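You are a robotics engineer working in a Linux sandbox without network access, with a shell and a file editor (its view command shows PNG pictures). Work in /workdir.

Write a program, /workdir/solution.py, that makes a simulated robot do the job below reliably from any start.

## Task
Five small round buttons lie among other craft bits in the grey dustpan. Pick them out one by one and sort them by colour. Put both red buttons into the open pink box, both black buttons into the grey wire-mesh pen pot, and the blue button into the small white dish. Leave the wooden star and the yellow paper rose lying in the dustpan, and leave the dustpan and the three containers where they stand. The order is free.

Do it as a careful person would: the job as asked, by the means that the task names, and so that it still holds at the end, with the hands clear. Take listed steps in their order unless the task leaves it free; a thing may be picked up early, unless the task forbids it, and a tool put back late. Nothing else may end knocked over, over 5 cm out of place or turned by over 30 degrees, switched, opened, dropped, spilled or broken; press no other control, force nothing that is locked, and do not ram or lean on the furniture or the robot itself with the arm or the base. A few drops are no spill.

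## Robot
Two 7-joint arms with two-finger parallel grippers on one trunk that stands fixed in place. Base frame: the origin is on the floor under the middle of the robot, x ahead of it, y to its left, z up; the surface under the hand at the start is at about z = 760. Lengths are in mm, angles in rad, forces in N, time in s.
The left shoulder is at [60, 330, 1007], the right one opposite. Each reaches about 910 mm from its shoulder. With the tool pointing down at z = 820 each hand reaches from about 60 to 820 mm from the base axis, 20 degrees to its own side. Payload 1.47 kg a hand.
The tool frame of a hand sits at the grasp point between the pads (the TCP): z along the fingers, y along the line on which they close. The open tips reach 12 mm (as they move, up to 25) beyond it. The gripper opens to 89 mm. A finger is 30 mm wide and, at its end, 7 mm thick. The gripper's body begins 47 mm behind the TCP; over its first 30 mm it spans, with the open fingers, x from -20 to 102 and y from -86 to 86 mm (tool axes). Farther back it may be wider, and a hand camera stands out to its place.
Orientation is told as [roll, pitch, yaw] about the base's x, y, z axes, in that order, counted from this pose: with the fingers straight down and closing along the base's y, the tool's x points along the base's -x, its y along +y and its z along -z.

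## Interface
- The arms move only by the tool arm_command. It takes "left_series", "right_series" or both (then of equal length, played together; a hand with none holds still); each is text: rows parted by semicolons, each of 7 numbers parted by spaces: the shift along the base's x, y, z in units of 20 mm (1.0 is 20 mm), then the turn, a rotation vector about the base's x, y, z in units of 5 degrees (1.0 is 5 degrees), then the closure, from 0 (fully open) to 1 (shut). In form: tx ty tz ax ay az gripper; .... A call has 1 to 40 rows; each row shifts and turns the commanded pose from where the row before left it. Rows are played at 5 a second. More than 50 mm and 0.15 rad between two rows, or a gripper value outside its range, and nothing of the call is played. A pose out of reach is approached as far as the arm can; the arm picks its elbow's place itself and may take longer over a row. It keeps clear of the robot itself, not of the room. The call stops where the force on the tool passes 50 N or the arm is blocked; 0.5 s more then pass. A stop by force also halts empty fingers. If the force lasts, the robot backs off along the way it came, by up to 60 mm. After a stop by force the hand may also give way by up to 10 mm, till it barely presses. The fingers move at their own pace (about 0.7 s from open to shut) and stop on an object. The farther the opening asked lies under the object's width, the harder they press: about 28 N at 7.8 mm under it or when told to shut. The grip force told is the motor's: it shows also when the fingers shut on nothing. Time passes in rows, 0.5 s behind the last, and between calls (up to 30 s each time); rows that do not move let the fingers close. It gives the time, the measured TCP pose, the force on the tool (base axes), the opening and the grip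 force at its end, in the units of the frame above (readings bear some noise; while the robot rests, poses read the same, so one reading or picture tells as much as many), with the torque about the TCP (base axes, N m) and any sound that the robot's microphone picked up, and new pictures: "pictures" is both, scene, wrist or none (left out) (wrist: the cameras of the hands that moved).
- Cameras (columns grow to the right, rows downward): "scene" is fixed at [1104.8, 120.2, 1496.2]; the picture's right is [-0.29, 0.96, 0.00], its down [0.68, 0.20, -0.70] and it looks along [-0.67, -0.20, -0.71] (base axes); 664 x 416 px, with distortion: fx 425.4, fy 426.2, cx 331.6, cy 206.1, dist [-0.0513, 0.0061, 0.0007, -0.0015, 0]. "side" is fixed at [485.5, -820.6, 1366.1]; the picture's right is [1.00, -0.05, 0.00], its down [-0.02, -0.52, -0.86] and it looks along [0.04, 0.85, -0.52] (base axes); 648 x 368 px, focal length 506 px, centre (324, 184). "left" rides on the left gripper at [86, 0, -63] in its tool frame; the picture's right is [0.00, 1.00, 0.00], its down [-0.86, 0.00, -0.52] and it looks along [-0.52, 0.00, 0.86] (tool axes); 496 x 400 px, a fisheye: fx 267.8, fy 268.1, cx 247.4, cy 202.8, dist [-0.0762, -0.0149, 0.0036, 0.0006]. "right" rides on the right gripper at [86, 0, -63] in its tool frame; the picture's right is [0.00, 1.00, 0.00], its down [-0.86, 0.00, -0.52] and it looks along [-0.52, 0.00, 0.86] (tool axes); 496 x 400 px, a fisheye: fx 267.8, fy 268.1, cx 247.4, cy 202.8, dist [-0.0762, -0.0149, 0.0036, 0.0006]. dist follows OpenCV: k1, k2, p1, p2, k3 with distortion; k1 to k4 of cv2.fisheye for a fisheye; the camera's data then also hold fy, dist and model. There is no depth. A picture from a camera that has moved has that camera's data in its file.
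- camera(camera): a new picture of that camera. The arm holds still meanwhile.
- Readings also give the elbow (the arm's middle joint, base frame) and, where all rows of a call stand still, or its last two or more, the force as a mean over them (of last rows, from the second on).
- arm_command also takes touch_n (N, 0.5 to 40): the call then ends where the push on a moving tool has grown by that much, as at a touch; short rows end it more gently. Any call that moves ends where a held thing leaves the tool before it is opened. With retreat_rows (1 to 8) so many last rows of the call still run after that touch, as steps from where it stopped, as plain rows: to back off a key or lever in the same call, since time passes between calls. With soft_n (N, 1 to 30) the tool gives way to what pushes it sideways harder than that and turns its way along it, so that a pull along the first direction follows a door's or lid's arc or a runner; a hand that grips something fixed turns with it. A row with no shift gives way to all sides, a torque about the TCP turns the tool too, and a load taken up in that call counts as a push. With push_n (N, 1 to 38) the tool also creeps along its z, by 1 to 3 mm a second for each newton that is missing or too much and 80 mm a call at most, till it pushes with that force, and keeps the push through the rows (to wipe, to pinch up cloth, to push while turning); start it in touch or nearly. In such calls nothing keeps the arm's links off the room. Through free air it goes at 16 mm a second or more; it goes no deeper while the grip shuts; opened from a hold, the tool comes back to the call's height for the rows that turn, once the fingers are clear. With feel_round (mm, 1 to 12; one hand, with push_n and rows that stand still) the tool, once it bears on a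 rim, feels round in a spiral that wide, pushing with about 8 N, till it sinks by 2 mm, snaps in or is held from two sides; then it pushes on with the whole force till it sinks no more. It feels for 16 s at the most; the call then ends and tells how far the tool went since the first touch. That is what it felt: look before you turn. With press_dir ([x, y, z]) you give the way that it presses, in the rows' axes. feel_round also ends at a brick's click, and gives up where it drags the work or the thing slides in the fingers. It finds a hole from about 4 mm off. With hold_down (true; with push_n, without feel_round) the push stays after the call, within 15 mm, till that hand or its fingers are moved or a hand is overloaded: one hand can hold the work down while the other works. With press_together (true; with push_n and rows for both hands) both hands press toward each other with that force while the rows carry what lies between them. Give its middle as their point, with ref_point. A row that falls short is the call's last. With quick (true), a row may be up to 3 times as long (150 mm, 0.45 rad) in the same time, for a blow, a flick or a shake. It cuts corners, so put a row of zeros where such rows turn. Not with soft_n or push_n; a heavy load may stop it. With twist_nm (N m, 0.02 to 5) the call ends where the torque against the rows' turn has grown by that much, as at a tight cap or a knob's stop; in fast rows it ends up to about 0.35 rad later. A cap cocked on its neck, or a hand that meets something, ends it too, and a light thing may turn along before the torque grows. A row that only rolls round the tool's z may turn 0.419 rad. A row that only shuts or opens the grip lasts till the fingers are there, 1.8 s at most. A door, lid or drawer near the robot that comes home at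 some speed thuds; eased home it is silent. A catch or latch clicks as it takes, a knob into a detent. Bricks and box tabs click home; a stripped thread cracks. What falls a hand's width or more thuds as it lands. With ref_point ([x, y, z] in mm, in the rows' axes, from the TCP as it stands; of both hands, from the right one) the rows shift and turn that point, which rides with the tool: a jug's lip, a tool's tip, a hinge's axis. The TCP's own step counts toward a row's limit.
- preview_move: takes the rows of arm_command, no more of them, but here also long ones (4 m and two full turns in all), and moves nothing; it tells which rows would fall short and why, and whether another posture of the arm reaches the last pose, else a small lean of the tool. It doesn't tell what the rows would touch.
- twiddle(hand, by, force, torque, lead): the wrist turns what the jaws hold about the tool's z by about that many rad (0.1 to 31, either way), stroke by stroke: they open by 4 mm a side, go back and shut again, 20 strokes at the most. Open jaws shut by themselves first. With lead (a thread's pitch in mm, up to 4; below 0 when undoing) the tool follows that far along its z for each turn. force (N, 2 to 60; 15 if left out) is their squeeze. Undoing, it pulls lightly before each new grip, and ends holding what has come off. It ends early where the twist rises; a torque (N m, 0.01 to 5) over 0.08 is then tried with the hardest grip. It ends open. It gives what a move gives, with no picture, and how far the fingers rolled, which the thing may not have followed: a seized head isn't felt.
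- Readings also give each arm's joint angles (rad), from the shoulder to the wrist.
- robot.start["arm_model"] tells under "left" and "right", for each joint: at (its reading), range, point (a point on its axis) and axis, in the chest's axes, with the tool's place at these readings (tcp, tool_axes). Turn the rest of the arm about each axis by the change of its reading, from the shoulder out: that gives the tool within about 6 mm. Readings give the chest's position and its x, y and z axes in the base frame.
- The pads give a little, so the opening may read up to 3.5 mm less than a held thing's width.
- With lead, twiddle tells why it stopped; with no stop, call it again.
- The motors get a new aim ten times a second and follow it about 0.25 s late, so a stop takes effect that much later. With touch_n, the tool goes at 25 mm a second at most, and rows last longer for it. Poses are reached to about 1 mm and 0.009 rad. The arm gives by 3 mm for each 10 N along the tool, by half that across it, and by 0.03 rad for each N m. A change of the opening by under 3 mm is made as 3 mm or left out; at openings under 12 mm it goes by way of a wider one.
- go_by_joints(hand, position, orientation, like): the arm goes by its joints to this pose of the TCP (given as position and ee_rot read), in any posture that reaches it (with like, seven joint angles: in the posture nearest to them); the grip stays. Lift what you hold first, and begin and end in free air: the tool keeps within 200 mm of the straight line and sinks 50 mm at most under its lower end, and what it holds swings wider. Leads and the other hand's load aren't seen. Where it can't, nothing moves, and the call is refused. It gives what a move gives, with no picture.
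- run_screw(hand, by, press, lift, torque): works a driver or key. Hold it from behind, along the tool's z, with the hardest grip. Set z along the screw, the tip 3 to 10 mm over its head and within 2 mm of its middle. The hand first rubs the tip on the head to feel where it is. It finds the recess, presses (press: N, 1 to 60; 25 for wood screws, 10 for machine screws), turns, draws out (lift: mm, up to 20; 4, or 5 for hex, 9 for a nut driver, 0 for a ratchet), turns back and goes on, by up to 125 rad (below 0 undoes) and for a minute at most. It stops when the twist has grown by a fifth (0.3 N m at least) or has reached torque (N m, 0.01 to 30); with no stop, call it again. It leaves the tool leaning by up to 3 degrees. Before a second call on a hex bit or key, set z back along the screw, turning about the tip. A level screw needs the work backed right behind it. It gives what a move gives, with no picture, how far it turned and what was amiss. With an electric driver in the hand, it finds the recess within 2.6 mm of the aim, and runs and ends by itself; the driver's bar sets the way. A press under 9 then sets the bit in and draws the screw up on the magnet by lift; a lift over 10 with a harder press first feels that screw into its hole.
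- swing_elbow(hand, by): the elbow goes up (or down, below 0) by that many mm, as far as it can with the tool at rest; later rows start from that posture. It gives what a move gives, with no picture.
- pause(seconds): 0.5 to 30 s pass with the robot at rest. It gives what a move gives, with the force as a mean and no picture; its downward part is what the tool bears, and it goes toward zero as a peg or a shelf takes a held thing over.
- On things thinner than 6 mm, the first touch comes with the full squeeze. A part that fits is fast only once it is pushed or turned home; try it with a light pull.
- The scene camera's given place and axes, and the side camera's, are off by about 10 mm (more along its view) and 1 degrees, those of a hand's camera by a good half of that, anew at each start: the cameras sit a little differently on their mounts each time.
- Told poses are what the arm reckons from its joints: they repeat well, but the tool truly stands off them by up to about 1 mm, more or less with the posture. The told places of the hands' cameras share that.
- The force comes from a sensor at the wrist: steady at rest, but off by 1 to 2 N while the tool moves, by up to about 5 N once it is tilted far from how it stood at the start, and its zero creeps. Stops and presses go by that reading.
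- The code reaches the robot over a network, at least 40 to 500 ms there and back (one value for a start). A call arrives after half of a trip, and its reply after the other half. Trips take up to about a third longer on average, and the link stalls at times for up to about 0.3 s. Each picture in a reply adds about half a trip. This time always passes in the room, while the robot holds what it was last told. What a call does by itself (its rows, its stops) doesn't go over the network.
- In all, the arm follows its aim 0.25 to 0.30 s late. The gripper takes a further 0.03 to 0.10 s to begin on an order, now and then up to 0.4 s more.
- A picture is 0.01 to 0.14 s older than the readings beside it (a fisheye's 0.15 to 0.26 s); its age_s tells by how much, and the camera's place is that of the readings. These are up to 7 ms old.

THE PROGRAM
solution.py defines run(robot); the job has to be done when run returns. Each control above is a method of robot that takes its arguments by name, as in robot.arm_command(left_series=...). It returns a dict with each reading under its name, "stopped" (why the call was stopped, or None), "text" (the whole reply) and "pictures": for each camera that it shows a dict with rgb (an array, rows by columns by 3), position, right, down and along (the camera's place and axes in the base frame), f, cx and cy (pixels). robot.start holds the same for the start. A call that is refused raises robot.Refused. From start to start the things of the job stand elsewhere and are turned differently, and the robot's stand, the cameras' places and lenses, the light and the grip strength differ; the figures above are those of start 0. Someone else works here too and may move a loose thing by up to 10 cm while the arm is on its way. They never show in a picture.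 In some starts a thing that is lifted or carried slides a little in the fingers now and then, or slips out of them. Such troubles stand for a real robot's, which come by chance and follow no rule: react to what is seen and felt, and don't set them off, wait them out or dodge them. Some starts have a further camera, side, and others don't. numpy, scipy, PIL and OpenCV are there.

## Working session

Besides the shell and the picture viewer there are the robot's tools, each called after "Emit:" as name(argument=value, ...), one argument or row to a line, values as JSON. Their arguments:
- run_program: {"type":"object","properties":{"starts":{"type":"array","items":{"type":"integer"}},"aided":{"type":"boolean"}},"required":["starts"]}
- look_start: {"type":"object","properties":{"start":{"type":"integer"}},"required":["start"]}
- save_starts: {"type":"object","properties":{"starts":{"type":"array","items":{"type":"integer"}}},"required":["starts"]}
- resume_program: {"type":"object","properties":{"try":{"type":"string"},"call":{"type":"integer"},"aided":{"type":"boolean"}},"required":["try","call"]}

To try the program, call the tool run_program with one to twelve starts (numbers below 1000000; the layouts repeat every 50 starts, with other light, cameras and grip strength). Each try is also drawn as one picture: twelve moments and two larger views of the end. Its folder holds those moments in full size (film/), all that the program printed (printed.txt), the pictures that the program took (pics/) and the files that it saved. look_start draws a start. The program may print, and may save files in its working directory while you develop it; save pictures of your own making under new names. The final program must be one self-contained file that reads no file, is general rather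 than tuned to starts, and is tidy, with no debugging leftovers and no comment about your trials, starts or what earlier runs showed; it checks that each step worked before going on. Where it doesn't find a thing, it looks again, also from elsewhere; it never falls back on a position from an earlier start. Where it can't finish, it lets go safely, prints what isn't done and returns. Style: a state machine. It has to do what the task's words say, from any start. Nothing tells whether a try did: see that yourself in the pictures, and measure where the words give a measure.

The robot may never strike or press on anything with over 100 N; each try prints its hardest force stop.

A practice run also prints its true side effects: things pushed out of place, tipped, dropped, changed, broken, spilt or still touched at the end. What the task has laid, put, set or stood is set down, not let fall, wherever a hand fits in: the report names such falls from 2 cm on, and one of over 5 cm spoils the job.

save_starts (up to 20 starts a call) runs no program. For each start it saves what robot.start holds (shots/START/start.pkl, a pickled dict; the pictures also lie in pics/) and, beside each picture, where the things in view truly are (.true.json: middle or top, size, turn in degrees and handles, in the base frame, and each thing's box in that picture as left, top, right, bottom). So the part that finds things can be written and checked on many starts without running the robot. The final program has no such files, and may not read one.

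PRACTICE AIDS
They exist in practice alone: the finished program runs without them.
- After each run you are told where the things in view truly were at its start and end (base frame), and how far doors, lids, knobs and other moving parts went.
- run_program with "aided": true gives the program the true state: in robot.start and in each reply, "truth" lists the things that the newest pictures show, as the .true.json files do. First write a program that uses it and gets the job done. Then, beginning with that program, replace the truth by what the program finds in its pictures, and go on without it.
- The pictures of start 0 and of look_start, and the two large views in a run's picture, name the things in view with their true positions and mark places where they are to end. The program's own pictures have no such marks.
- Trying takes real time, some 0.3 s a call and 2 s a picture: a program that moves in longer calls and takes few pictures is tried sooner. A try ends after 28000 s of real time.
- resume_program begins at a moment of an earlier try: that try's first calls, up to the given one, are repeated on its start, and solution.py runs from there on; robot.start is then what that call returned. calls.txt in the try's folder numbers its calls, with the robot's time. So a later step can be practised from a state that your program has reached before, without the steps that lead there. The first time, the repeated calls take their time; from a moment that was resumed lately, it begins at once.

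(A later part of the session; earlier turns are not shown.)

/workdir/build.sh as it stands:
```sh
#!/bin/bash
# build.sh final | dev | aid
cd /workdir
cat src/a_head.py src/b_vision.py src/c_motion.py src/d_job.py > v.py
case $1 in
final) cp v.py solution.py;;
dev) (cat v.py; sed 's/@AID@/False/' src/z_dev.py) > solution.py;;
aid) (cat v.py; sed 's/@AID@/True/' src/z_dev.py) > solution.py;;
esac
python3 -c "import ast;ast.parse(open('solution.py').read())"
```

```bash
cd /workdir && cat src/c_motion.py
```

```text
# ------------------------------------------------------------------------ poses and clearance

@dataclass
class Pose:
    """Where the fingertips are, which way the hand's camera side faces, and how the tool leans."""
    tip: np.ndarray
    heading: float
    lean: complex = 0j

    @property
    def axes(self):
        return (turn([self.lean.imag, -self.lean.real, 0]) @ turn([0, 0, self.heading - np.pi])
                @ DOWN)

    @property
    def tcp(self):
        return self.tip - TIP * self.axes[:, 2]

    @property
    def place(self):
        return complex(place_of(self.tip))

    @property
    def height(self):
        return self.tip[2] - TABLE

    @property
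    def wrist(self):
        along = self.axes[:, 2]
        flange = self.tip - WRIST_BACK * along
        inward = SHOULDER - flange
        inward = inward - (inward @ along) * along
        return flange + WRIST_OFFSET * inward / np.linalg.norm(inward)

    @property
    def in_reach(self):
        return WRIST_RANGE[0] < np.linalg.norm(self.wrist - SHOULDER) < WRIST_RANGE[1]

    def moved(self, shift):
        return replace(self, tip=self.tip + shift)

    def backed(self, height):
        """This pose drawn back along the fingers till their tips are so high."""
        along = self.axes[:, 2]
        return self.moved(along * (height - self.height) / along[2])

    def towards(self, other, share):
        return Pose(self.tip + share * (other.tip - self.tip),
                    self.heading + share * (other.heading - self.heading),
                    self.lean + share * (other.lean - self.lean))


def bearing(place):
    """The direction from the shoulder to a place; the last joint is centred at this heading."""
    return float(np.angle(place - place_of(SHOULDER)))


def leans(place):
    """Leans of the tool away from or towards the shoulder, from none to the most."""
    outward = abs(place - place_of(SHOULDER)) > 400
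    return np.radians(np.arange(0, 58, 2)) * unit(bearing(place)) * (1 if outward else -0.5)


def looking_at(place, height, swing=0.0, stand_off=0.0):
    """The least leaning pose from which the camera sees a place; stand_off brings it overhead."""
    heading = bearing(place) + swing
    for lean in leans(place):
        pose = Pose(point(place - stand_off * unit(heading)), heading, lean).backed(height)
        if pose.in_reach:
            break
    return pose


def hand_blocks(opening):
    """The hand as blocks (lowest corner, highest corner) in tool axes, from the fingertips."""
    half = opening / 2
    blocks = [((-30, -54, -120), (30, 54, -72)), ((-45, -54, -300), (45, 54, -120)),
              ((-64, -20, -150), (-30, 20, -105)), ((30, -20, -135), (114, 20, -92))]
    for width, thickness, low, high in ((16, 7.5, 0, 45), (10, 16, 11, 45), (10, 27, 45, 52),
                                        (10, 42, 52, 60), (10, 56, 60, 75)):
        blocks += [((-width, half, -high), (width, half + thickness, -low)),
                   ((-width, -half - thickness, -high), (width, -half, -low))]
    return np.array(blocks, float)


def clearance(pose, opening, cloud):
    """The gap between the obstacle points and the hand or the forearm; below 0 they overlap."""
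    if not len(cloud):
        return np.inf
    blocks = hand_blocks(opening)
    local = ((cloud - pose.tip) @ pose.axes)[:, None]
    outside = np.maximum(blocks[:, 0] - local, local - blocks[:, 1])
    gaps = np.linalg.norm(np.maximum(outside, 0), axis=2) + np.minimum(outside.max(2), 0)
    inward = SHOULDER - pose.wrist
    forearm = pose.wrist + np.outer([0, 60, 120], inward / np.linalg.norm(inward))
    return min(gaps.min(), np.linalg.norm(cloud[:, None] - forearm, axis=2).min() - 48)


def body(name, thing):
    """Points on the parts of a thing that the hand could run into."""
    def stack(*layers):
        return np.vstack([point(thing.world(places), height) for places, height in layers])

    if name == "pan":
        a, b = PAN_HALF
        side = line(-a, a, 4)
        slope = np.interp(side.real, [-a, 48], [4, PAN_HEIGHT])
        back = line(a - 1j * b, a + 1j * b, 4)
        return stack(*[(side + 1j * y, slope * share) for y in (-b + 1, b - 1) for share in (0.4, 1)],
                     (back, 20), (back, PAN_HEIGHT), (back - 14, PAN_HEIGHT),
                     (line(a, a + 128) + 10j, 62), (line(a, a + 128) - 10j, 62))
    if name == "box":
        return stack(*[(polyline(corners_of(np.subtract(BOX_HALF, 1)), 4), height)
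                       for height in (6, 15, 27, BOX_HEIGHT)])
    if name == "pot":
        return stack(*[(circle(POT_RADIUS, 40), height) for height in (8, 30, 55, 78, POT_HEIGHT)])
    if name == "dish":
        return stack((circle(DISH_RADIUS - 1), DISH_HEIGHT), (circle(35), 19), (circle(29), 13))
    if name == "bottle":
        return stack(*[(circle(BOTTLE_RADIUS + 3, 16), height) for height in (10, 35, 60, 90)],
                     (circle(15, 12), 110), (circle(10, 8), BOTTLE_HEIGHT))
    return stack((circle(BUTTON_RADIUS if name == "button" else 15, 16), 6))


def gap_to(name, thing, places):
    """How far places lie outside a thing's outline; below 0 they are inside."""
    local = thing.local(places)
    if name in RADIUS:
        return np.abs(local) - RADIUS[name]
    half = PAN_HALF if name == "pan" else BOX_HALF
    return np.maximum(np.abs(local.real) - half[0], np.abs(local.imag) - half[1])


def ground(things, places):
    """The height of what a button would lie on: the dustpan's lip is a ramp, the dish is hollow."""
    inward = things["pan"].local(places).real + PAN_HALF[0]
    profiles = {"pan": np.interp(inward, [0, 41, 45, 50], [0, 7, 5, FLOOR["pan"]]),
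                "box": FLOOR["box"],
                "dish": np.interp(np.abs(places - things["dish"].place), [22, 30], [7, 13])}
    return sum(np.where(gap_to(name, things[name], places) < 0, height, 0.0)
               for name, height in profiles.items())


# ---------------------------------------------------------------------------------- planning

def path_clearance(pose, opening, cloud):
    """The least clearance on the way down along the fingers to a pose."""
    cloud = cloud[np.abs(place_of(cloud) - pose.place) < 130 + 500 * abs(pose.lean)]
    return min(clearance(pose.backed(pose.height + rise), opening, cloud) for rise in (0, 12, 40))


def corner_rise(lean):
    """How much higher than their lower corner the middle of leaning fingertips is."""
    return FINGER_HALF * np.sin(abs(lean))


def stances(place, step, most):
    """Poses at a place for many headings, each leaning along its heading no more than it must."""
    for swing in np.radians(np.arange(-135, 136, step)):
        heading = bearing(place) + swing
        for tilt in np.radians(np.arange(0, most + 1, 2) if abs(swing) < 1.4 else [0]):
            pose = Pose(point(place, 5), heading, tilt * unit(heading))
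            if pose.in_reach:
                yield pose, swing
                break


def plan_grasp(place, things, cloud, attempt):
    """The pose and opening that straddle a button best, or None if the fingers can't get at it.

    The button is thin, so the fingertips must come down to what it lies on.  Each further attempt
    prefers another turn of the hand.
    """
    liked = (0.0, 1.2, -1.2, 0.6)[attempt % 4]
    sole = block((-FINGER_HALF, 0, FINGER_HALF), (-1, 1), (0,))
    options = []
    for stance, swing in stances(place, 15, 14):
        slope = np.tan(abs(stance.lean))
        for offset, opening in product((0, -6, 6, -10, 10), (OPEN, 29.0)):
            along = sole[:, 0] + offset
            under = ground(things, place + (along + 1j * sole[:, 1] * (opening / 2 + 4))
                           * unit(stance.heading))
            level = (under - along * slope).max()
            shortfall = max(0.0, level - ground(things, place))
            pose = replace(stance, tip=point(place + offset * unit(stance.heading),
                                             level + offset * slope))
            room = path_clearance(pose, opening, cloud) if shortfall < 1.4 else -np.inf
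            if room > 0:
                cost = abs(swing - liked) + 0.3 * abs(offset) + 0.4 * (OPEN - opening) + 8 * shortfall
                options.append((min(room, 9.0) - 0.8 * cost, pose, opening))
    return max(options, key=lambda option: option[0])[1:] if options else None


def plan_drag(place, things, cloud):
    """The pose of shut fingers on top of a button and the shift that slides it to a better spot."""
    low = place_of(cloud[cloud[:, 2] < TABLE + 35])
    paths = place + np.outer(np.r_[circle(35, 24), circle(65, 24), circle(110, 24)],
                             np.linspace(0, 1, 16))
    room, heights = distance_to(paths, low), ground(things, paths)
    ends = paths[:, -1]
    uneven = np.ptp(ground(things, ends[:, None] + circle(28, 12)), axis=1)
    far = np.maximum(np.abs(ends - place_of(SHOULDER)) - UPRIGHT_REACH, 0)
    merit = np.minimum(room[:, -1], 40) - 8 * uneven - 0.4 * far - 0.1 * np.abs(ends - place)
    free = (room.min(1) >= np.minimum(room[:, 0], 16) - 0.5) & (ends.real > TABLE_EDGE + 40) \
        & (heights.max(1) < heights[:, 0] + 1)
    for end in ends[free][np.argsort(-merit[free])][:4]:
        options = []
        for (stance, swing), aside in product(stances(place, 15, 44), np.r_[0, circle(5, 8)]):
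            heel = FINGER_HALF * np.cos(abs(stance.lean)) * (abs(stance.lean) > 0.03)
            pose = replace(stance, tip=point(place + aside + heel * unit(stance.heading),
                                             heights[0, 0] + BUTTON_HEIGHT + corner_rise(stance.lean)))
            shift = point(end) - point(place)
            gap = min(path_clearance(pose.moved(share * shift), 0.0, cloud) for share in (0, 0.5, 1))
            if gap > 0:
                cost = abs(swing) + 0.6 * abs(aside) + 10 * abs(stance.lean)
                options.append((min(gap, 8.0) - cost, pose, shift))
        if options:
            return max(options, key=lambda option: option[0])[1:]
    return None


SHUN = {"box": ([5, 35], [6, 0]), "dish": ([5, 30], [40, 0]),          # gaps, and their costs
        "pot": ([10, 30, 60], [100, 5, 0]), "bottle": ([40, 75], [60, 0])}


def hazard(places, things, bits, goal):
    """The cost of carrying a button over places: what the hand could hit there, and how hard it
    would be to fetch the button if it slipped."""
    def within(gap, full, none, cost):
        return np.interp(gap, [full, none], [cost, 0])

    gaps = {name: gap_to(name, thing, places) for name, thing in things.items()}
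    along = things["pan"].local(places).real + PAN_HALF[0]
    nearest, second = np.sort(list(gaps.values()), axis=0)[:2]
    return 1 + within(distance_to(places, bits), 12, 30, 6) \
        + within(places.real, TABLE_EDGE, TABLE_EDGE + 60, 15) \
        + np.interp(np.abs(places - place_of(SHOULDER)) - UPRIGHT_REACH, [0, 120, 200], [0, 3, 20]) \
        + within(np.abs(gaps["pan"]), 12, 35, 1) * np.interp(along, [10, 30, 110, 200], [1, 3, 5, 40]) \
        + within(nearest + second, 40, 65, 30) * (nearest > -10) \
        + sum(np.interp(gaps[name], *SHUN[name]) for name in gaps.keys() - {"pan", goal})


def plan_route(start, end, things, bits, goal):
    """The corners of the cheapest way from start to end."""
    middle = (start + end) / 2
    field = hazard(middle + grid(480, 8.0), things, bits, goal)
    nodes = (middle + grid(abs(end - start) / 2 + 110, 32.0)).ravel()
    nodes = np.r_[start, end, nodes[np.abs(nodes - start) + np.abs(nodes - end)
                                    < abs(end - start) + 260]]
    legs = nodes - nodes[:, None]
    cost = np.zeros(legs.shape)
    for share in np.linspace(0.025, 0.975, 20):
        cells = (nodes[:, None] + share * legs - middle) / 8.0 + (1 + 1j) * (len(field) // 2)
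        rows, columns = (np.clip(np.rint(part), 0, len(field) - 1).astype(int)
                         for part in (cells.real, cells.imag))
        cost += field[rows, columns] * np.abs(legs) / 20
    previous = dijkstra(np.where(np.abs(legs) < 260, cost + 20, 0), indices=1,
                        return_predecessors=True)[1]
    route = [0]
    while route[-1] != 1:
        route.append(previous[route[-1]])
    return nodes[route]


def carry_poses(start, route, goal, things):
    """Poses along a route, as low as what stands there allows."""
    tall = np.vstack([body(name, things[name]) for name in things.keys() & {"pot", "bottle"}])
    low = np.vstack([body(name, things[name]) for name in ("pan", "box")])
    places, poses = polyline(route, 16), []
    for place, share in zip(places, np.linspace(0, 1, len(places))):
        pose = replace(start.towards(goal, share), tip=point(place, CARRY))
        if not pose.in_reach:
            pose.lean = looking_at(place, CARRY).lean
        while clearance(pose, RELEASE, tall) < 16 or clearance(pose, RELEASE, low) < 3:
            pose = pose.moved(3 * UP)
        poses.append(pose)
    heights = maximum_filter1d([pose.height for pose in poses], 3)
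    return [pose.moved((height - pose.height) * UP) for pose, height in zip(poses, heights)] + [goal]


def plan_release(name, thing, cloud, taken):
    """The pose that sets a button down in a container, clear of its walls and of what is in it."""
    spots = [0j]
    if name == "box":
        spots = [complex(x, y) for x in np.linspace(-50, 50, 5) for y in (-30, 0, 30)]
    floor = POT_HEIGHT - POT_DEPTH if name == "pot" else FLOOR[name]
    options = []
    for spot in spots:
        place = thing.world(spot)
        crowding = sum(max(0.0, 45 - abs(spot - other)) for other in taken)
        usable = [lean for lean in leans(place)
                  if Pose(point(place, floor + corner_rise(lean)), 0.0, lean).in_reach]
        for lean in usable[:1] + usable[5:16:5] * (name == "dish"):
            for swing in np.radians(np.arange(-120, 121, 30) if abs(lean) < 0.2 else [-25, 0, 25]):
                pose = Pose(point(place, floor + corner_rise(lean)), bearing(place) + swing, lean)
                room = path_clearance(pose, RELEASE, cloud)
                cost = 1.5 * abs(swing) + 12 * abs(lean) + 0.04 * abs(spot) + 0.5 * crowding
                options.append((min(room, 20.0) - cost, pose))
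    return max(options, key=lambda option: option[0])[1] if options else None


# -------------------------------------------------------------------------------------- hand

class Hand:
    """The right hand: moves through poses, grips and looks."""

    def __init__(self, robot):
        self.robot, self.reading = robot, robot.start
        self.lens = Lens()
        self.opening = FULL_OPENING

    @property
    def pose(self):
        axes = Rotation.from_euler("xyz", self.reading["right_ee_rot"]).as_matrix() @ DOWN
        tip = np.asarray(self.reading["right_position"], float) + TIP * axes[:, 2]
        slant = complex(*axes[:2, 2])
        lean = complex(unit(np.angle(slant)) * np.arctan2(abs(slant), -axes[2, 2]))
        upright = turn([-lean.imag, lean.real, 0]) @ axes
        about = bearing(place_of(tip)) - self.reading["right_joint angles"][6]
        return Pose(tip, about + wrap(np.angle(complex(*upright[:2, 0])) - about), lean)

    @property
    def empty(self):
        return self.opening != GRIP

    @property
    def holding(self):
        return not self.empty and 17.0 < self.reading["right_width"] < 24.5

    def _row(self, shift=(0, 0, 0), rotation=(0, 0, 0)):
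        values = [*np.divide(shift, 20), *np.degrees(rotation) / 5, 1 - self.opening / FULL_OPENING]
        return " ".join(f"{value:.5f}" for value in values)

    def _play(self, rows, look=False, **options):
        for first in range(0, len(rows), 40):
            pictures = "wrist" if look and first + 40 >= len(rows) else "none"
            self.reading = self.robot.arm_command(right_series=";".join(rows[first:first + 40]),
                                                  pictures=pictures, **options)
            if self.reading["stopped"]:
                return False
        return True

    def move(self, *poses, step=35.0, look=False, **options):
        """Go through the poses in straight lines.  Returns False if the call was cut short."""
        rows, start = [], self.pose
        for goal in poses:
            swing = abs(goal.heading - start.heading) + abs(goal.lean - start.lean)
            count = int(max(np.linalg.norm(goal.tcp - start.tcp) / step, swing / 0.13)) + 1
            stages = [start.towards(goal, share) for share in np.linspace(0, 1, count + 1)]
            rows += [self._row(b.tcp - a.tcp, Rotation.from_matrix(b.axes @ a.axes.T).as_rotvec())
                     for a, b in zip(stages, stages[1:])]
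            start = goal
        return self._play(rows + [self._row()] * (2 if look else 0), look, **options)

    def feel(self, *poses, step=5.0, look=False):
        """Go on slowly till something is touched.  Returns whether it was."""
        return not self.move(*poses, step=step, look=look, touch_n=3.0)

    def touch_down(self, pose, overshoot):
        """Feel the way down to a pose, and more gently for the last of it and a little beyond."""
        if self.pose.height > pose.height + 14 and self.feel(pose.backed(pose.height + 12)):
            return True
        return self.feel(pose.moved(-overshoot * UP), step=2.0)

    def grip(self, opening, rise=0.0):
        self.opening, before = opening, self._row(UP * rise)
        self._play([before] * (rise != 0) + [self._row()] * 2)

    def view(self):
        """What the camera shows where the hand now stands."""
        pictures = self.reading.get("pictures") or {}
        if "right" not in pictures:
            self._play([self._row()] * 2, look=True)
            pictures = self.reading.get("pictures") or {}
        if "right" not in pictures:
            pictures = self.robot.camera(camera="right")["pictures"]
        return View(pictures["right"], self.lens, self.reading["right_width"], self.holding)

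    def park_left(self):
        shift = np.array([300.0, 470.0, 1130.0]) - self.reading["left_position"]
        count = int(np.linalg.norm(shift) / 40) + 1
        row = " ".join(f"{value:.5f}" for value in shift / count / 20) + " 0 0 0 0"
        self.reading = self.robot.arm_command(left_series=";".join([row] * count))
```

```bash
cd /workdir && cat src/d_job.py; cat src/z_dev.py
```

```text
# --------------------------------------------------------------------------------------- job

SURVEY = (340 - 170j, 470 + 110j, 600 - 200j, 800 - 40j)
WORK_AREA = (580 - 50j, 420.0)
MAX_STEPS = 160


class Sorter:
    """The state machine.  Each state is a method that returns the next state, or None at the end."""

    def __init__(self, robot):
        self.hand = Hand(robot)
        self.things = {}                        # pan, containers and bottle, by name
        self.counted = {colour: 0 for colour in HOME}    # buttons known to be in their container
        self.taken = []                         # where the buttons in the box lie, in its own axes
        self.survey_views = []
        self.rounds = {"survey": 0, "calibrate": 0, "search": 0}
        self.calibrated = False
        self.button = None                      # the one being fetched
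        self.bits = np.empty((0, 3))            # points on the small things around it
        self.target = None                      # the pose to grasp, drag or release at
        self.pull = None                        # the shift of a drag
        self.lost = None                        # a button astray: its colour and where to look
        self.losses = []                        # all places where one was lost
        self.misses = []                        # places where an attempt on a button failed
        self.problems = []

    # ---- helpers

    def obstacles(self):
        return np.vstack([body(name, thing) for name, thing in self.things.items()])

    def surface(self, place):
        for name in ("pot", "dish", "box", "pan"):
            if gap_to(name, self.things[name], place) < (-8 if name == "dish" else 0):
                return name
        return "table"

    def misses_at(self, place):
        return sum(abs(place - miss) < 15 for miss in self.misses)

    def travel(self, goal, look=False):
        """Go to a pose, or to above it, high enough to clear everything."""
        here, height = self.hand.pose, TRAVEL
        if "bottle" in self.things \
                and np.abs(line(here.place, goal.place) - self.things["bottle"].place).min() < 70:
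            height = BOTTLE_HEIGHT + 15
        poses = [here.backed(height)] if here.height < height - 3 else []
        return self.hand.move(*poses, goal.backed(max(goal.height, height)), look=look)

    def look(self, place, height, swing=0.0, stand_off=0.0):
        self.travel(looking_at(place, height, swing, stand_off), look=True)
        return self.hand.view()

    def locate(self, view, name, centre, reach):
        if name == "dish" and "pot" in self.things:
            pot = self.things["pot"].world(circle(POT_RADIUS + 4, 24))
            view = view.without(np.vstack([point(pot), point(pot, POT_HEIGHT)]))
        return match(view, SHAPES[name], centre, reach)

    def track(self, view, name, aside=False):
        """Find a thing again near where it last was.  Returns whether it was seen.

        One that is seen from aside is only updated if it has clearly been moved.
        """
        known, shape = self.things[name], SHAPES[name]
        found = self.locate(view, name, known.place, 125)
        moved = abs(found.place - known.place) > 14
        if found.score < (shape.accept if moved else shape.confirm):
            return False
        if moved or not aside:
            self.things[name] = found
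        return True

    def track_around(self, view, place, but=None):
        for name in SHAPES.keys() - {but}:
            known = self.things[name].place
            if abs(known - place) < 90:
                self.track(view, name)
            elif abs(known - place) < 330 and view.sees(point(known + circle(50, 16), 20)).mean() > 0.8:
                self.track(view, name, aside=True)

    def buttons(self, view, place, reach, **options):
        """The buttons in view around a place, leaving out the round marks on the pan's back."""
        pan, (a, b) = self.things["pan"], PAN_HALF
        for xs, ys, zs in (((a - 3, a + 4), (-b - 3, b + 3), (0, PAN_HEIGHT)),
                           ((a - 16, a + 4), (-b - 3, b + 3), (PAN_HEIGHT,)),
                           ((a + 70, a + 135), (-16, 16), (50, 66))):
            part = block(xs, np.linspace(*ys, 5), zs)
            view = view.without(point(pan.world(place_of(part)), part[:, 2]))
        return find_buttons(view, place, reach, **options)

    def strays(self, view, place, reach):
        """The buttons in view that are not in their container and have not been given up."""
        return [b for b in self.buttons(view, place, reach)
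                if self.surface(b.place) not in ("pot", HOME.get(b.colour))
                and self.misses_at(b.place) < 5]

    def note_bits(self, view):
        """Remember the other buttons and the yellow bits around the chosen button."""
        centre = self.button.place
        places = (centre + grid(180, 3.0))[Plan(view, centre, 180, 3.0, 8).cue("yellow") > 0]
        places = places[np.abs(places - centre) > 13]
        others = [body("button", b) for b in self.buttons(view, centre, 180, accept=0.6)
                  if abs(b.place - centre) > 12]
        self.bits = np.vstack([point(places, 6), point(places, 14), *others])

    def lose(self, place):
        self.lost = replace(self.button, place=place)
        self.losses.append(place)

    def contents(self, colour, enough):
        """Count the buttons of a colour in their container, from more sides if they are too few."""
        name, best = HOME[colour], []
        for swing in (0.0, 0.9, -0.9):
            view = self.look(self.things[name].place, TRAVEL + 10, swing, 70 * (name == "pot"))
            self.track(view, name)
            thing = self.things[name]
            seen = [b.place for b in find_buttons(view, thing.place, 120, FLOOR[name])
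                    if b.colour == colour and gap_to(name, thing, b.place) < -8]
            best = max(best, seen, key=len)
            if len(best) >= enough:
                break
        if name == "box":
            self.taken = [self.things[name].local(place) for place in best]
        return len(best)

    # ---- states

    def start(self):
        self.hand.park_left()
        self.hand.grip(OPEN)
        return self.survey

    def survey(self):
        """Photograph the table from above; later rounds do it from other sides."""
        self.rounds["survey"] += 1
        if self.rounds["survey"] > 5:
            self.problems.append("the dustpan or a container could not be found")
            return self.finish
        swing, height = ((0.0, 300), (-0.9, 240), (0.9, 240))[(self.rounds["survey"] - 1) % 3]
        self.survey_views = [self.look(place, height, swing) for place in SURVEY]
        return self.identify

    def identify(self):
        """Find the dustpan in the survey and, once the camera is calibrated, the rest."""
        for name in SHAPES if self.calibrated else ("pan",):
            found = max((self.locate(view, name, *WORK_AREA) for view in self.survey_views),
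                        key=lambda thing: thing.score)
            if found.score < SHAPES[name].accept:
                return self.survey
            self.things[name] = found
        if not self.calibrated:
            return self.calibrate
        bottle = find_bottle(self.survey_views, self.things["dish"].place, 260)
        if bottle.score > 0.0:
            self.things["bottle"] = bottle
        return self.choose if self.hand.empty else self.carry

    def calibrate(self):
        """See the buttons from several sides, to learn how the camera sits on the hand."""
        self.rounds["calibrate"] += 1
        twist = 0.4 * (self.rounds["calibrate"] - 1)
        views = []
        for spot, height, swing in ((0, 190, 0.0), (30j, 130, 1.4), (-20 - 30j, 130, -0.2),
                                    (20, 135, -1.6)):
            views.append(self.look(self.things["pan"].world(spot), height, swing - twist))
            if len(views) == 1 and not self.track(views[0], "pan"):
                return self.survey
        agreed = calibrate(self.hand.lens, views, self.things["pan"].place)
        self.calibrated = agreed or self.rounds["calibrate"] >= 3
        return self.identify if self.calibrated else self.calibrate

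    def choose(self):
        """Look for a button to fetch: one that was lost, or else the foremost in the dustpan."""
        lost, self.lost = self.lost, None
        for swing in (0.0, -1.0, 1.0):
            place = (lost or self.things["pan"]).place
            view = self.look(place, 165, swing)
            self.track_around(view, place)
            pan = self.things["pan"]
            strays = self.strays(view, (lost or pan).place, 170)
            wanted = [b for b in strays if b.colour in ([lost.colour] if lost else HOME)]
            if wanted:
                self.button = min(wanted, key=lambda b: 100 * self.misses_at(b.place) - 200 * b.score
                                  + (abs(b.place - place) if lost else pan.local(b.place).real))
                self.note_bits(view)
                return self.reach
            if not strays and not self.missing():
                break
        return self.choose if lost else self.audit

    def reach(self):
        """Bring the fingers over the button, and aim them from close by."""
        place, tried = self.button.place, self.misses_at(self.button.place)
        cloud = np.vstack([self.obstacles(), self.bits])
        grasp = plan_grasp(place, self.things, cloud, tried)
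        drag = plan_drag(place, self.things, cloud) if grasp is None or tried in (2, 4) else None
        if drag:
            (pose, self.pull), self.hand.opening = drag, 0.0
        elif grasp:
            pose, self.hand.opening = grasp
        else:
            return self.missed
        if not self.travel(pose) or self.hand.feel(pose.backed(52), look=True):
            return self.missed
        near = [b for b in self.buttons(self.hand.view(), place, 20, accept=0.35,
                                        floor=ground(self.things, place))
                if b.colour in (self.button.colour, "glare")]
        if not near or abs(near[0].place - place) > 8:
            return self.missed
        self.target = pose.moved(point(near[0].place) - point(place))
        return self.drag if drag else self.grasp

    def drag(self):
        """Slide a button that the fingers can't straddle to where they can, with a light press."""
        if not self.hand.touch_down(self.target, 3) or self.hand.pose.height > self.target.height + 5:
            return self.missed
        self.hand.move(self.hand.pose.moved(self.pull), step=3, push_n=4.0, press_dir=[0, 0, -1])
        self.hand.move(self.hand.pose.moved(6 * UP))
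        self.misses.append(self.button.place)
        self.lose(self.button.place + complex(place_of(self.pull)))
        return self.choose

    def grasp(self):
        """Touch down beside the button, pinch it by its edge and lift it."""
        if not self.hand.touch_down(self.target, 6) or self.hand.pose.height > self.target.height + 4:
            return self.missed
        self.hand.grip(GRIP)
        if not self.hand.holding:
            self.hand.grip(RELEASE)
            return self.missed
        self.hand.move(self.hand.pose.moved(10 * UP), step=5)
        return self.carry

    def missed(self):
        self.misses.append(self.button.place)
        if self.surface(self.button.place) != "pan":
            self.lose(self.button.place)
        return self.choose

    def carry(self):
        """Take the button to just above its container's rim, and correct the aim from there.

        It is carried low and clear of the other containers, so that a slip does little harm.
        """
        name = HOME[self.button.colour]
        before = self.things[name]
        pose = plan_release(name, before, self.obstacles(), self.taken if name == "box" else [])
        if pose is None:
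            self.problems.append(f"the {name} is out of reach")
            return self.finish
        here, gate = self.hand.pose, pose.backed(POT_HEIGHT + 25 if name == "pot" else CARRY)
        route = plan_route(here.place, gate.place, self.things, place_of(self.bits), name)
        arrived = self.hand.holding and self.hand.move(*carry_poses(here, route, gate, self.things),
                                                       step=24, look=True)
        if not self.hand.holding:
            return self.dropped
        view = self.hand.view()
        if not arrived or not self.track(view, name):
            return self.relocate
        shift = self.things[name].place - before.place
        if abs(shift) > 14:
            return self.carry
        self.target = pose if name == "box" else pose.moved(point(shift) - point(0))
        return self.lower

    def relocate(self):
        """The container is not where it was: look for it from higher up."""
        name = HOME[self.button.colour]
        for height, swing in ((165, 0.0), (220, 0.6), (220, -0.8)):
            view = self.look(self.things[name].place, height, swing, 70)
            if not self.hand.holding:
                return self.dropped
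            if self.track(view, name):
                self.track_around(view, self.things[name].place, but=name)
                return self.carry
        return self.survey

    def lower(self):
        """Go down till the button touches the floor or, in the pot, as deep as the hand fits."""
        name = HOME[self.button.colour]
        if not self.hand.feel(self.target.backed(RIM[name] + 10)):
            self.hand.touch_down(self.target, 0 if name == "pot" else 4)
        if not self.hand.holding:
            return self.release
        error = self.hand.pose.tip - self.target.tip
        if abs(place_of(error)) > 8 + 15 * abs(self.target.lean) \
                or error[2] > (3.5 if name == "pot" else 14):
            return self.relocate
        return self.release

    def release(self):
        """Let go, and see from above that the button lies in its container."""
        colour, spot = self.button.colour, self.hand.pose.place
        in_pot, before = HOME[colour] == "pot", self.counted[colour]
        self.hand.grip(RELEASE, rise=0.0 if in_pot else 1.0)
        seen = self.contents(colour, 1 if in_pot else before + 1)
        self.counted[colour] = before + 1 if in_pot and seen else seen
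        if self.counted[colour] <= before:
            self.lose(spot)
        return self.choose

    def dropped(self):
        print(f"a {self.button.colour} button slipped out of the fingers")
        self.lose(self.hand.pose.place)
        self.hand.opening = OPEN
        return self.choose

    def audit(self):
        """The dustpan is empty: check that every container holds what it should.

        In the narrow pot one button may hide the other.
        """
        for colour, name in HOME.items():
            hidden = name == "pot" and self.counted[colour] >= WANTED[colour]
            seen = self.contents(colour, 1 if hidden else WANTED[colour])
            self.counted[colour] = WANTED[colour] if hidden and seen else seen
        return self.search if self.missing() else self.finish

    def missing(self):
        return [colour for colour in HOME if self.counted[colour] < WANTED[colour]]

    def search(self):
        """Comb the table for a button that is still missing, first where one was lost."""
        self.rounds["search"] += 1
        if self.rounds["search"] > 3:
            return self.finish
        rows = [(330, (320, 100, -120, -340)), (540, (-340, -120, 100, 320)),
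                (750, (320, 100, -120, -340))]
        for place in self.losses[:-3:-1] + [complex(x, y) for x, ys in rows for y in ys]:
            view = self.look(place, 210, (0.5, -0.8, 0.0)[self.rounds["search"] - 1])
            for button in self.strays(view, place, 200):
                if button.colour in self.missing():
                    self.lost = button
                    return self.choose
        return self.search

    def finish(self):
        """Put down whatever is still held, take the hand clear and say what is left undone."""
        if self.hand.holding:
            pose = looking_at(self.things["pan"].world(-20), FLOOR["pan"])
            self.travel(pose)
            self.hand.touch_down(pose, 4)
            self.hand.grip(RELEASE, rise=1.0)
        self.travel(looking_at(450 - 200j, 280))
        return None

    def run(self):
        state = self.start
        for step in range(MAX_STEPS + 1):
            if step == MAX_STEPS:
                self.problems.append("gave up after too many attempts")
                state = self.finish
            try:
                state = state()
            except self.hand.robot.Refused as refusal:
                self.problems.append(f"the robot refused a move ({refusal})")
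                state = None if state == self.finish else self.finish
            if state is None:
                break
        self.problems += [f"only {self.counted[colour]} of {WANTED[colour]} {colour} seen in the "
                          f"{HOME[colour]}" for colour in self.missing()]
        print("not done: " + "; ".join(self.problems) if self.problems else "all buttons sorted")


def run(robot):
    Sorter(robot).run()


# ---- development wrapper
import pickle, sys, time, traceback
AID = @AID@
NAMES={'pan':'dustpan','box':'gift box','pot':'pen pot','dish':'bead dish','bottle':'glue bottle'}
class Spy:
    def __init__(s,robot):
        s.r=robot; s.start=robot.start; s.Refused=robot.Refused; s.log=[]; s.state='-'; s.T={}; s.B=[]; s.f=open('trace.txt','w'); s.note('start',robot.start,{}); s.n=0
    def say(s,*a): print(*a,file=s.f); s.f.flush()
    def note(s,fn,r,kw):
        for t in r.get('truth') or []:
            for k,n in NAMES.items():
                if t['name']==n:
                    p=complex(*t['centre'][:2]); y=np.radians(t['yaw'])
                    if k=='pan': y+=np.pi; p-=63*unit(y)
                    if k in s.T and abs(s.T[k].place-p)>2: s.say('   TRUTH moved',k,np.round(s.T[k].place),np.round(p))
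                    s.T[k]=Thing(complex(p),float(y),1.0)
        if r.get('truth'): s.B=[t['centre']+[t['tilt']] for t in r['truth'] if t['name']=='button']
        pics=r.get('pictures') or {}
        s.log.append(dict(fn=fn,state=s.state,r={k:v for k,v in r.items() if k not in('pictures','text','arm_model')},pic=pics.get('right'),T={k:(t.place,t.yaw) for k,t in s.T.items()},B=list(s.B)))
        if 'right_position' in r:
            s.say('  %3d'%(len(s.log)-1),r['clock'],r['right_position'],'w',r['right_width'],'Fz',r['right_force'][2],'P' if pics else '',(r['stopped'] or '')[:100], r.get('sound') or '')
    def __getattr__(s,fn):
        def call(**kw):
            r=getattr(s.r,fn)(**kw); s.note(fn,r,kw); return r
        return call
class Dev(Sorter):
    def locate(self,view,name,centre,reach):
        t=Sorter.locate(self,view,name,centre,reach); spy=self.hand.robot; T=spy.T.get(name)
        spy.say('      locate',name,np.round(t.place,1),round(np.degrees(t.yaw)),'score %.2f'%t.score,'' if T is None else 'err %.1f'%abs(t.place-T.place), 'WRONG' if T is not None and t.score>SHAPES[name].accept and abs(t.place-T.place)>(12 if self.calibrated else 25) else '')
        if AID and T is not None and reach>200 and t.score<SHAPES[name].accept and False: return replace(T)
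        return t
    def run(self):
        spy=self.hand.robot
        for n in 'start survey identify calibrate choose reach grasp missed carry relocate drag lower release audit search finish dropped nudge'.split():
            if not hasattr(self,n): continue
            def wrapd(n=n,f=getattr(self,n)):
                spy.state=n; spy.say(n.upper(),self.button and (self.button.colour,np.round(self.button.place,1)),spy.B if n in('grasp','dropped','finish','missed') else '')
                r=f()
                if n=='calibrate': spy.say('      mount',self.hand.lens.mount[:3].round(1),np.degrees(self.hand.lens.mount[3:]).round(2),self.calibrated)
                if n=='identify': spy.say('      things',{k:(np.round(t.place),round(t.score,2)) for k,t in self.things.items()},spy.T.get('bottle'))
                if n=='reach' and r!=self.missed: spy.say('      grasp at',self.target)
                return r
            setattr(self,n,wrapd)
        Sorter.run(self)
def run(robot):
    spy=Spy(robot); job=Dev(spy); t0=time.process_time()
    try: job.run()
    except Exception: traceback.print_exc(file=spy.f); print(traceback.format_exc()[-600:])
    print('cpu %.0f'%(time.process_time()-t0),'misses',len(job.misses))
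    pickle.dump(dict(log=spy.log,mount=job.hand.lens.mount,cast=job.hand.lens.cast),open('log.pkl','wb'))
```

```bash
cd /workdir && ./build.sh dev && cat tr.py && ls runs
```

```text
import sys,re
# tr.py run [from_call to_call] [l]  : condensed trace
d=sys.argv[1]; a=int(sys.argv[2]) if len(sys.argv)>2 else 0; b=int(sys.argv[3]) if len(sys.argv)>3 else 9999; loc='l' in sys.argv[4:]; brief='b' in sys.argv[4:]
n=0; out=''
for l in open(f'/workdir/runs/{d}/trace.txt'):
    l=l.rstrip().replace('np.complex128','').replace('np.float64','').replace('.0,',',').replace('.0]',']').replace(', ',' ')
    m=re.match(r'\s+(\d+) (\d+\.\d) \[(.*?)\] w (\S+) Fz (\S+) ?(P?)\s*(.*)',l)
    if m:
        n=int(m[1])
        if a<=n<=b:
            st=m[7]; st='TOUCH' if 'as much as' in st else 'LEFT' if 'left the tool' in st else st[:90]
            p=[float(x) for x in m[3].split()]
            if brief: out+=' %d'%n+(':'+st if st else '')
            else: out+=' | %d t%.0f %.0f,%.0f,%.1f w%s%s %s'%(n,float(m[2]),p[0],p[1],p[2]-785,m[4],m[6],st)
        continue
    if not a<=n<=b: continue
    if 'locate' in l:
        if loc or 'WRONG' in l: out+=' {'+l.strip()[7:]+'}'
        continue
    if 'grasp at' in l: continue
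    if l[0]!=' ':
        if not l.startswith(('DROPPED','FINISH')): l=l.split('[[')[0]
        if not l.startswith(('REACH','DROPPED','FINISH')): l=l.split(' ')[0]
        out+=('\n' if not brief or l.startswith(('REACH','DROPPED','AUDIT','SEARCH','FINISH')) else ' ')+l
    else: out+='\n'+l
print(out)
004_start0
005_start28
005_start4
006_start1
007_start1
008_start43
008_start54
008_start67
008_start74
008_start78
008_start85
009_start54
```

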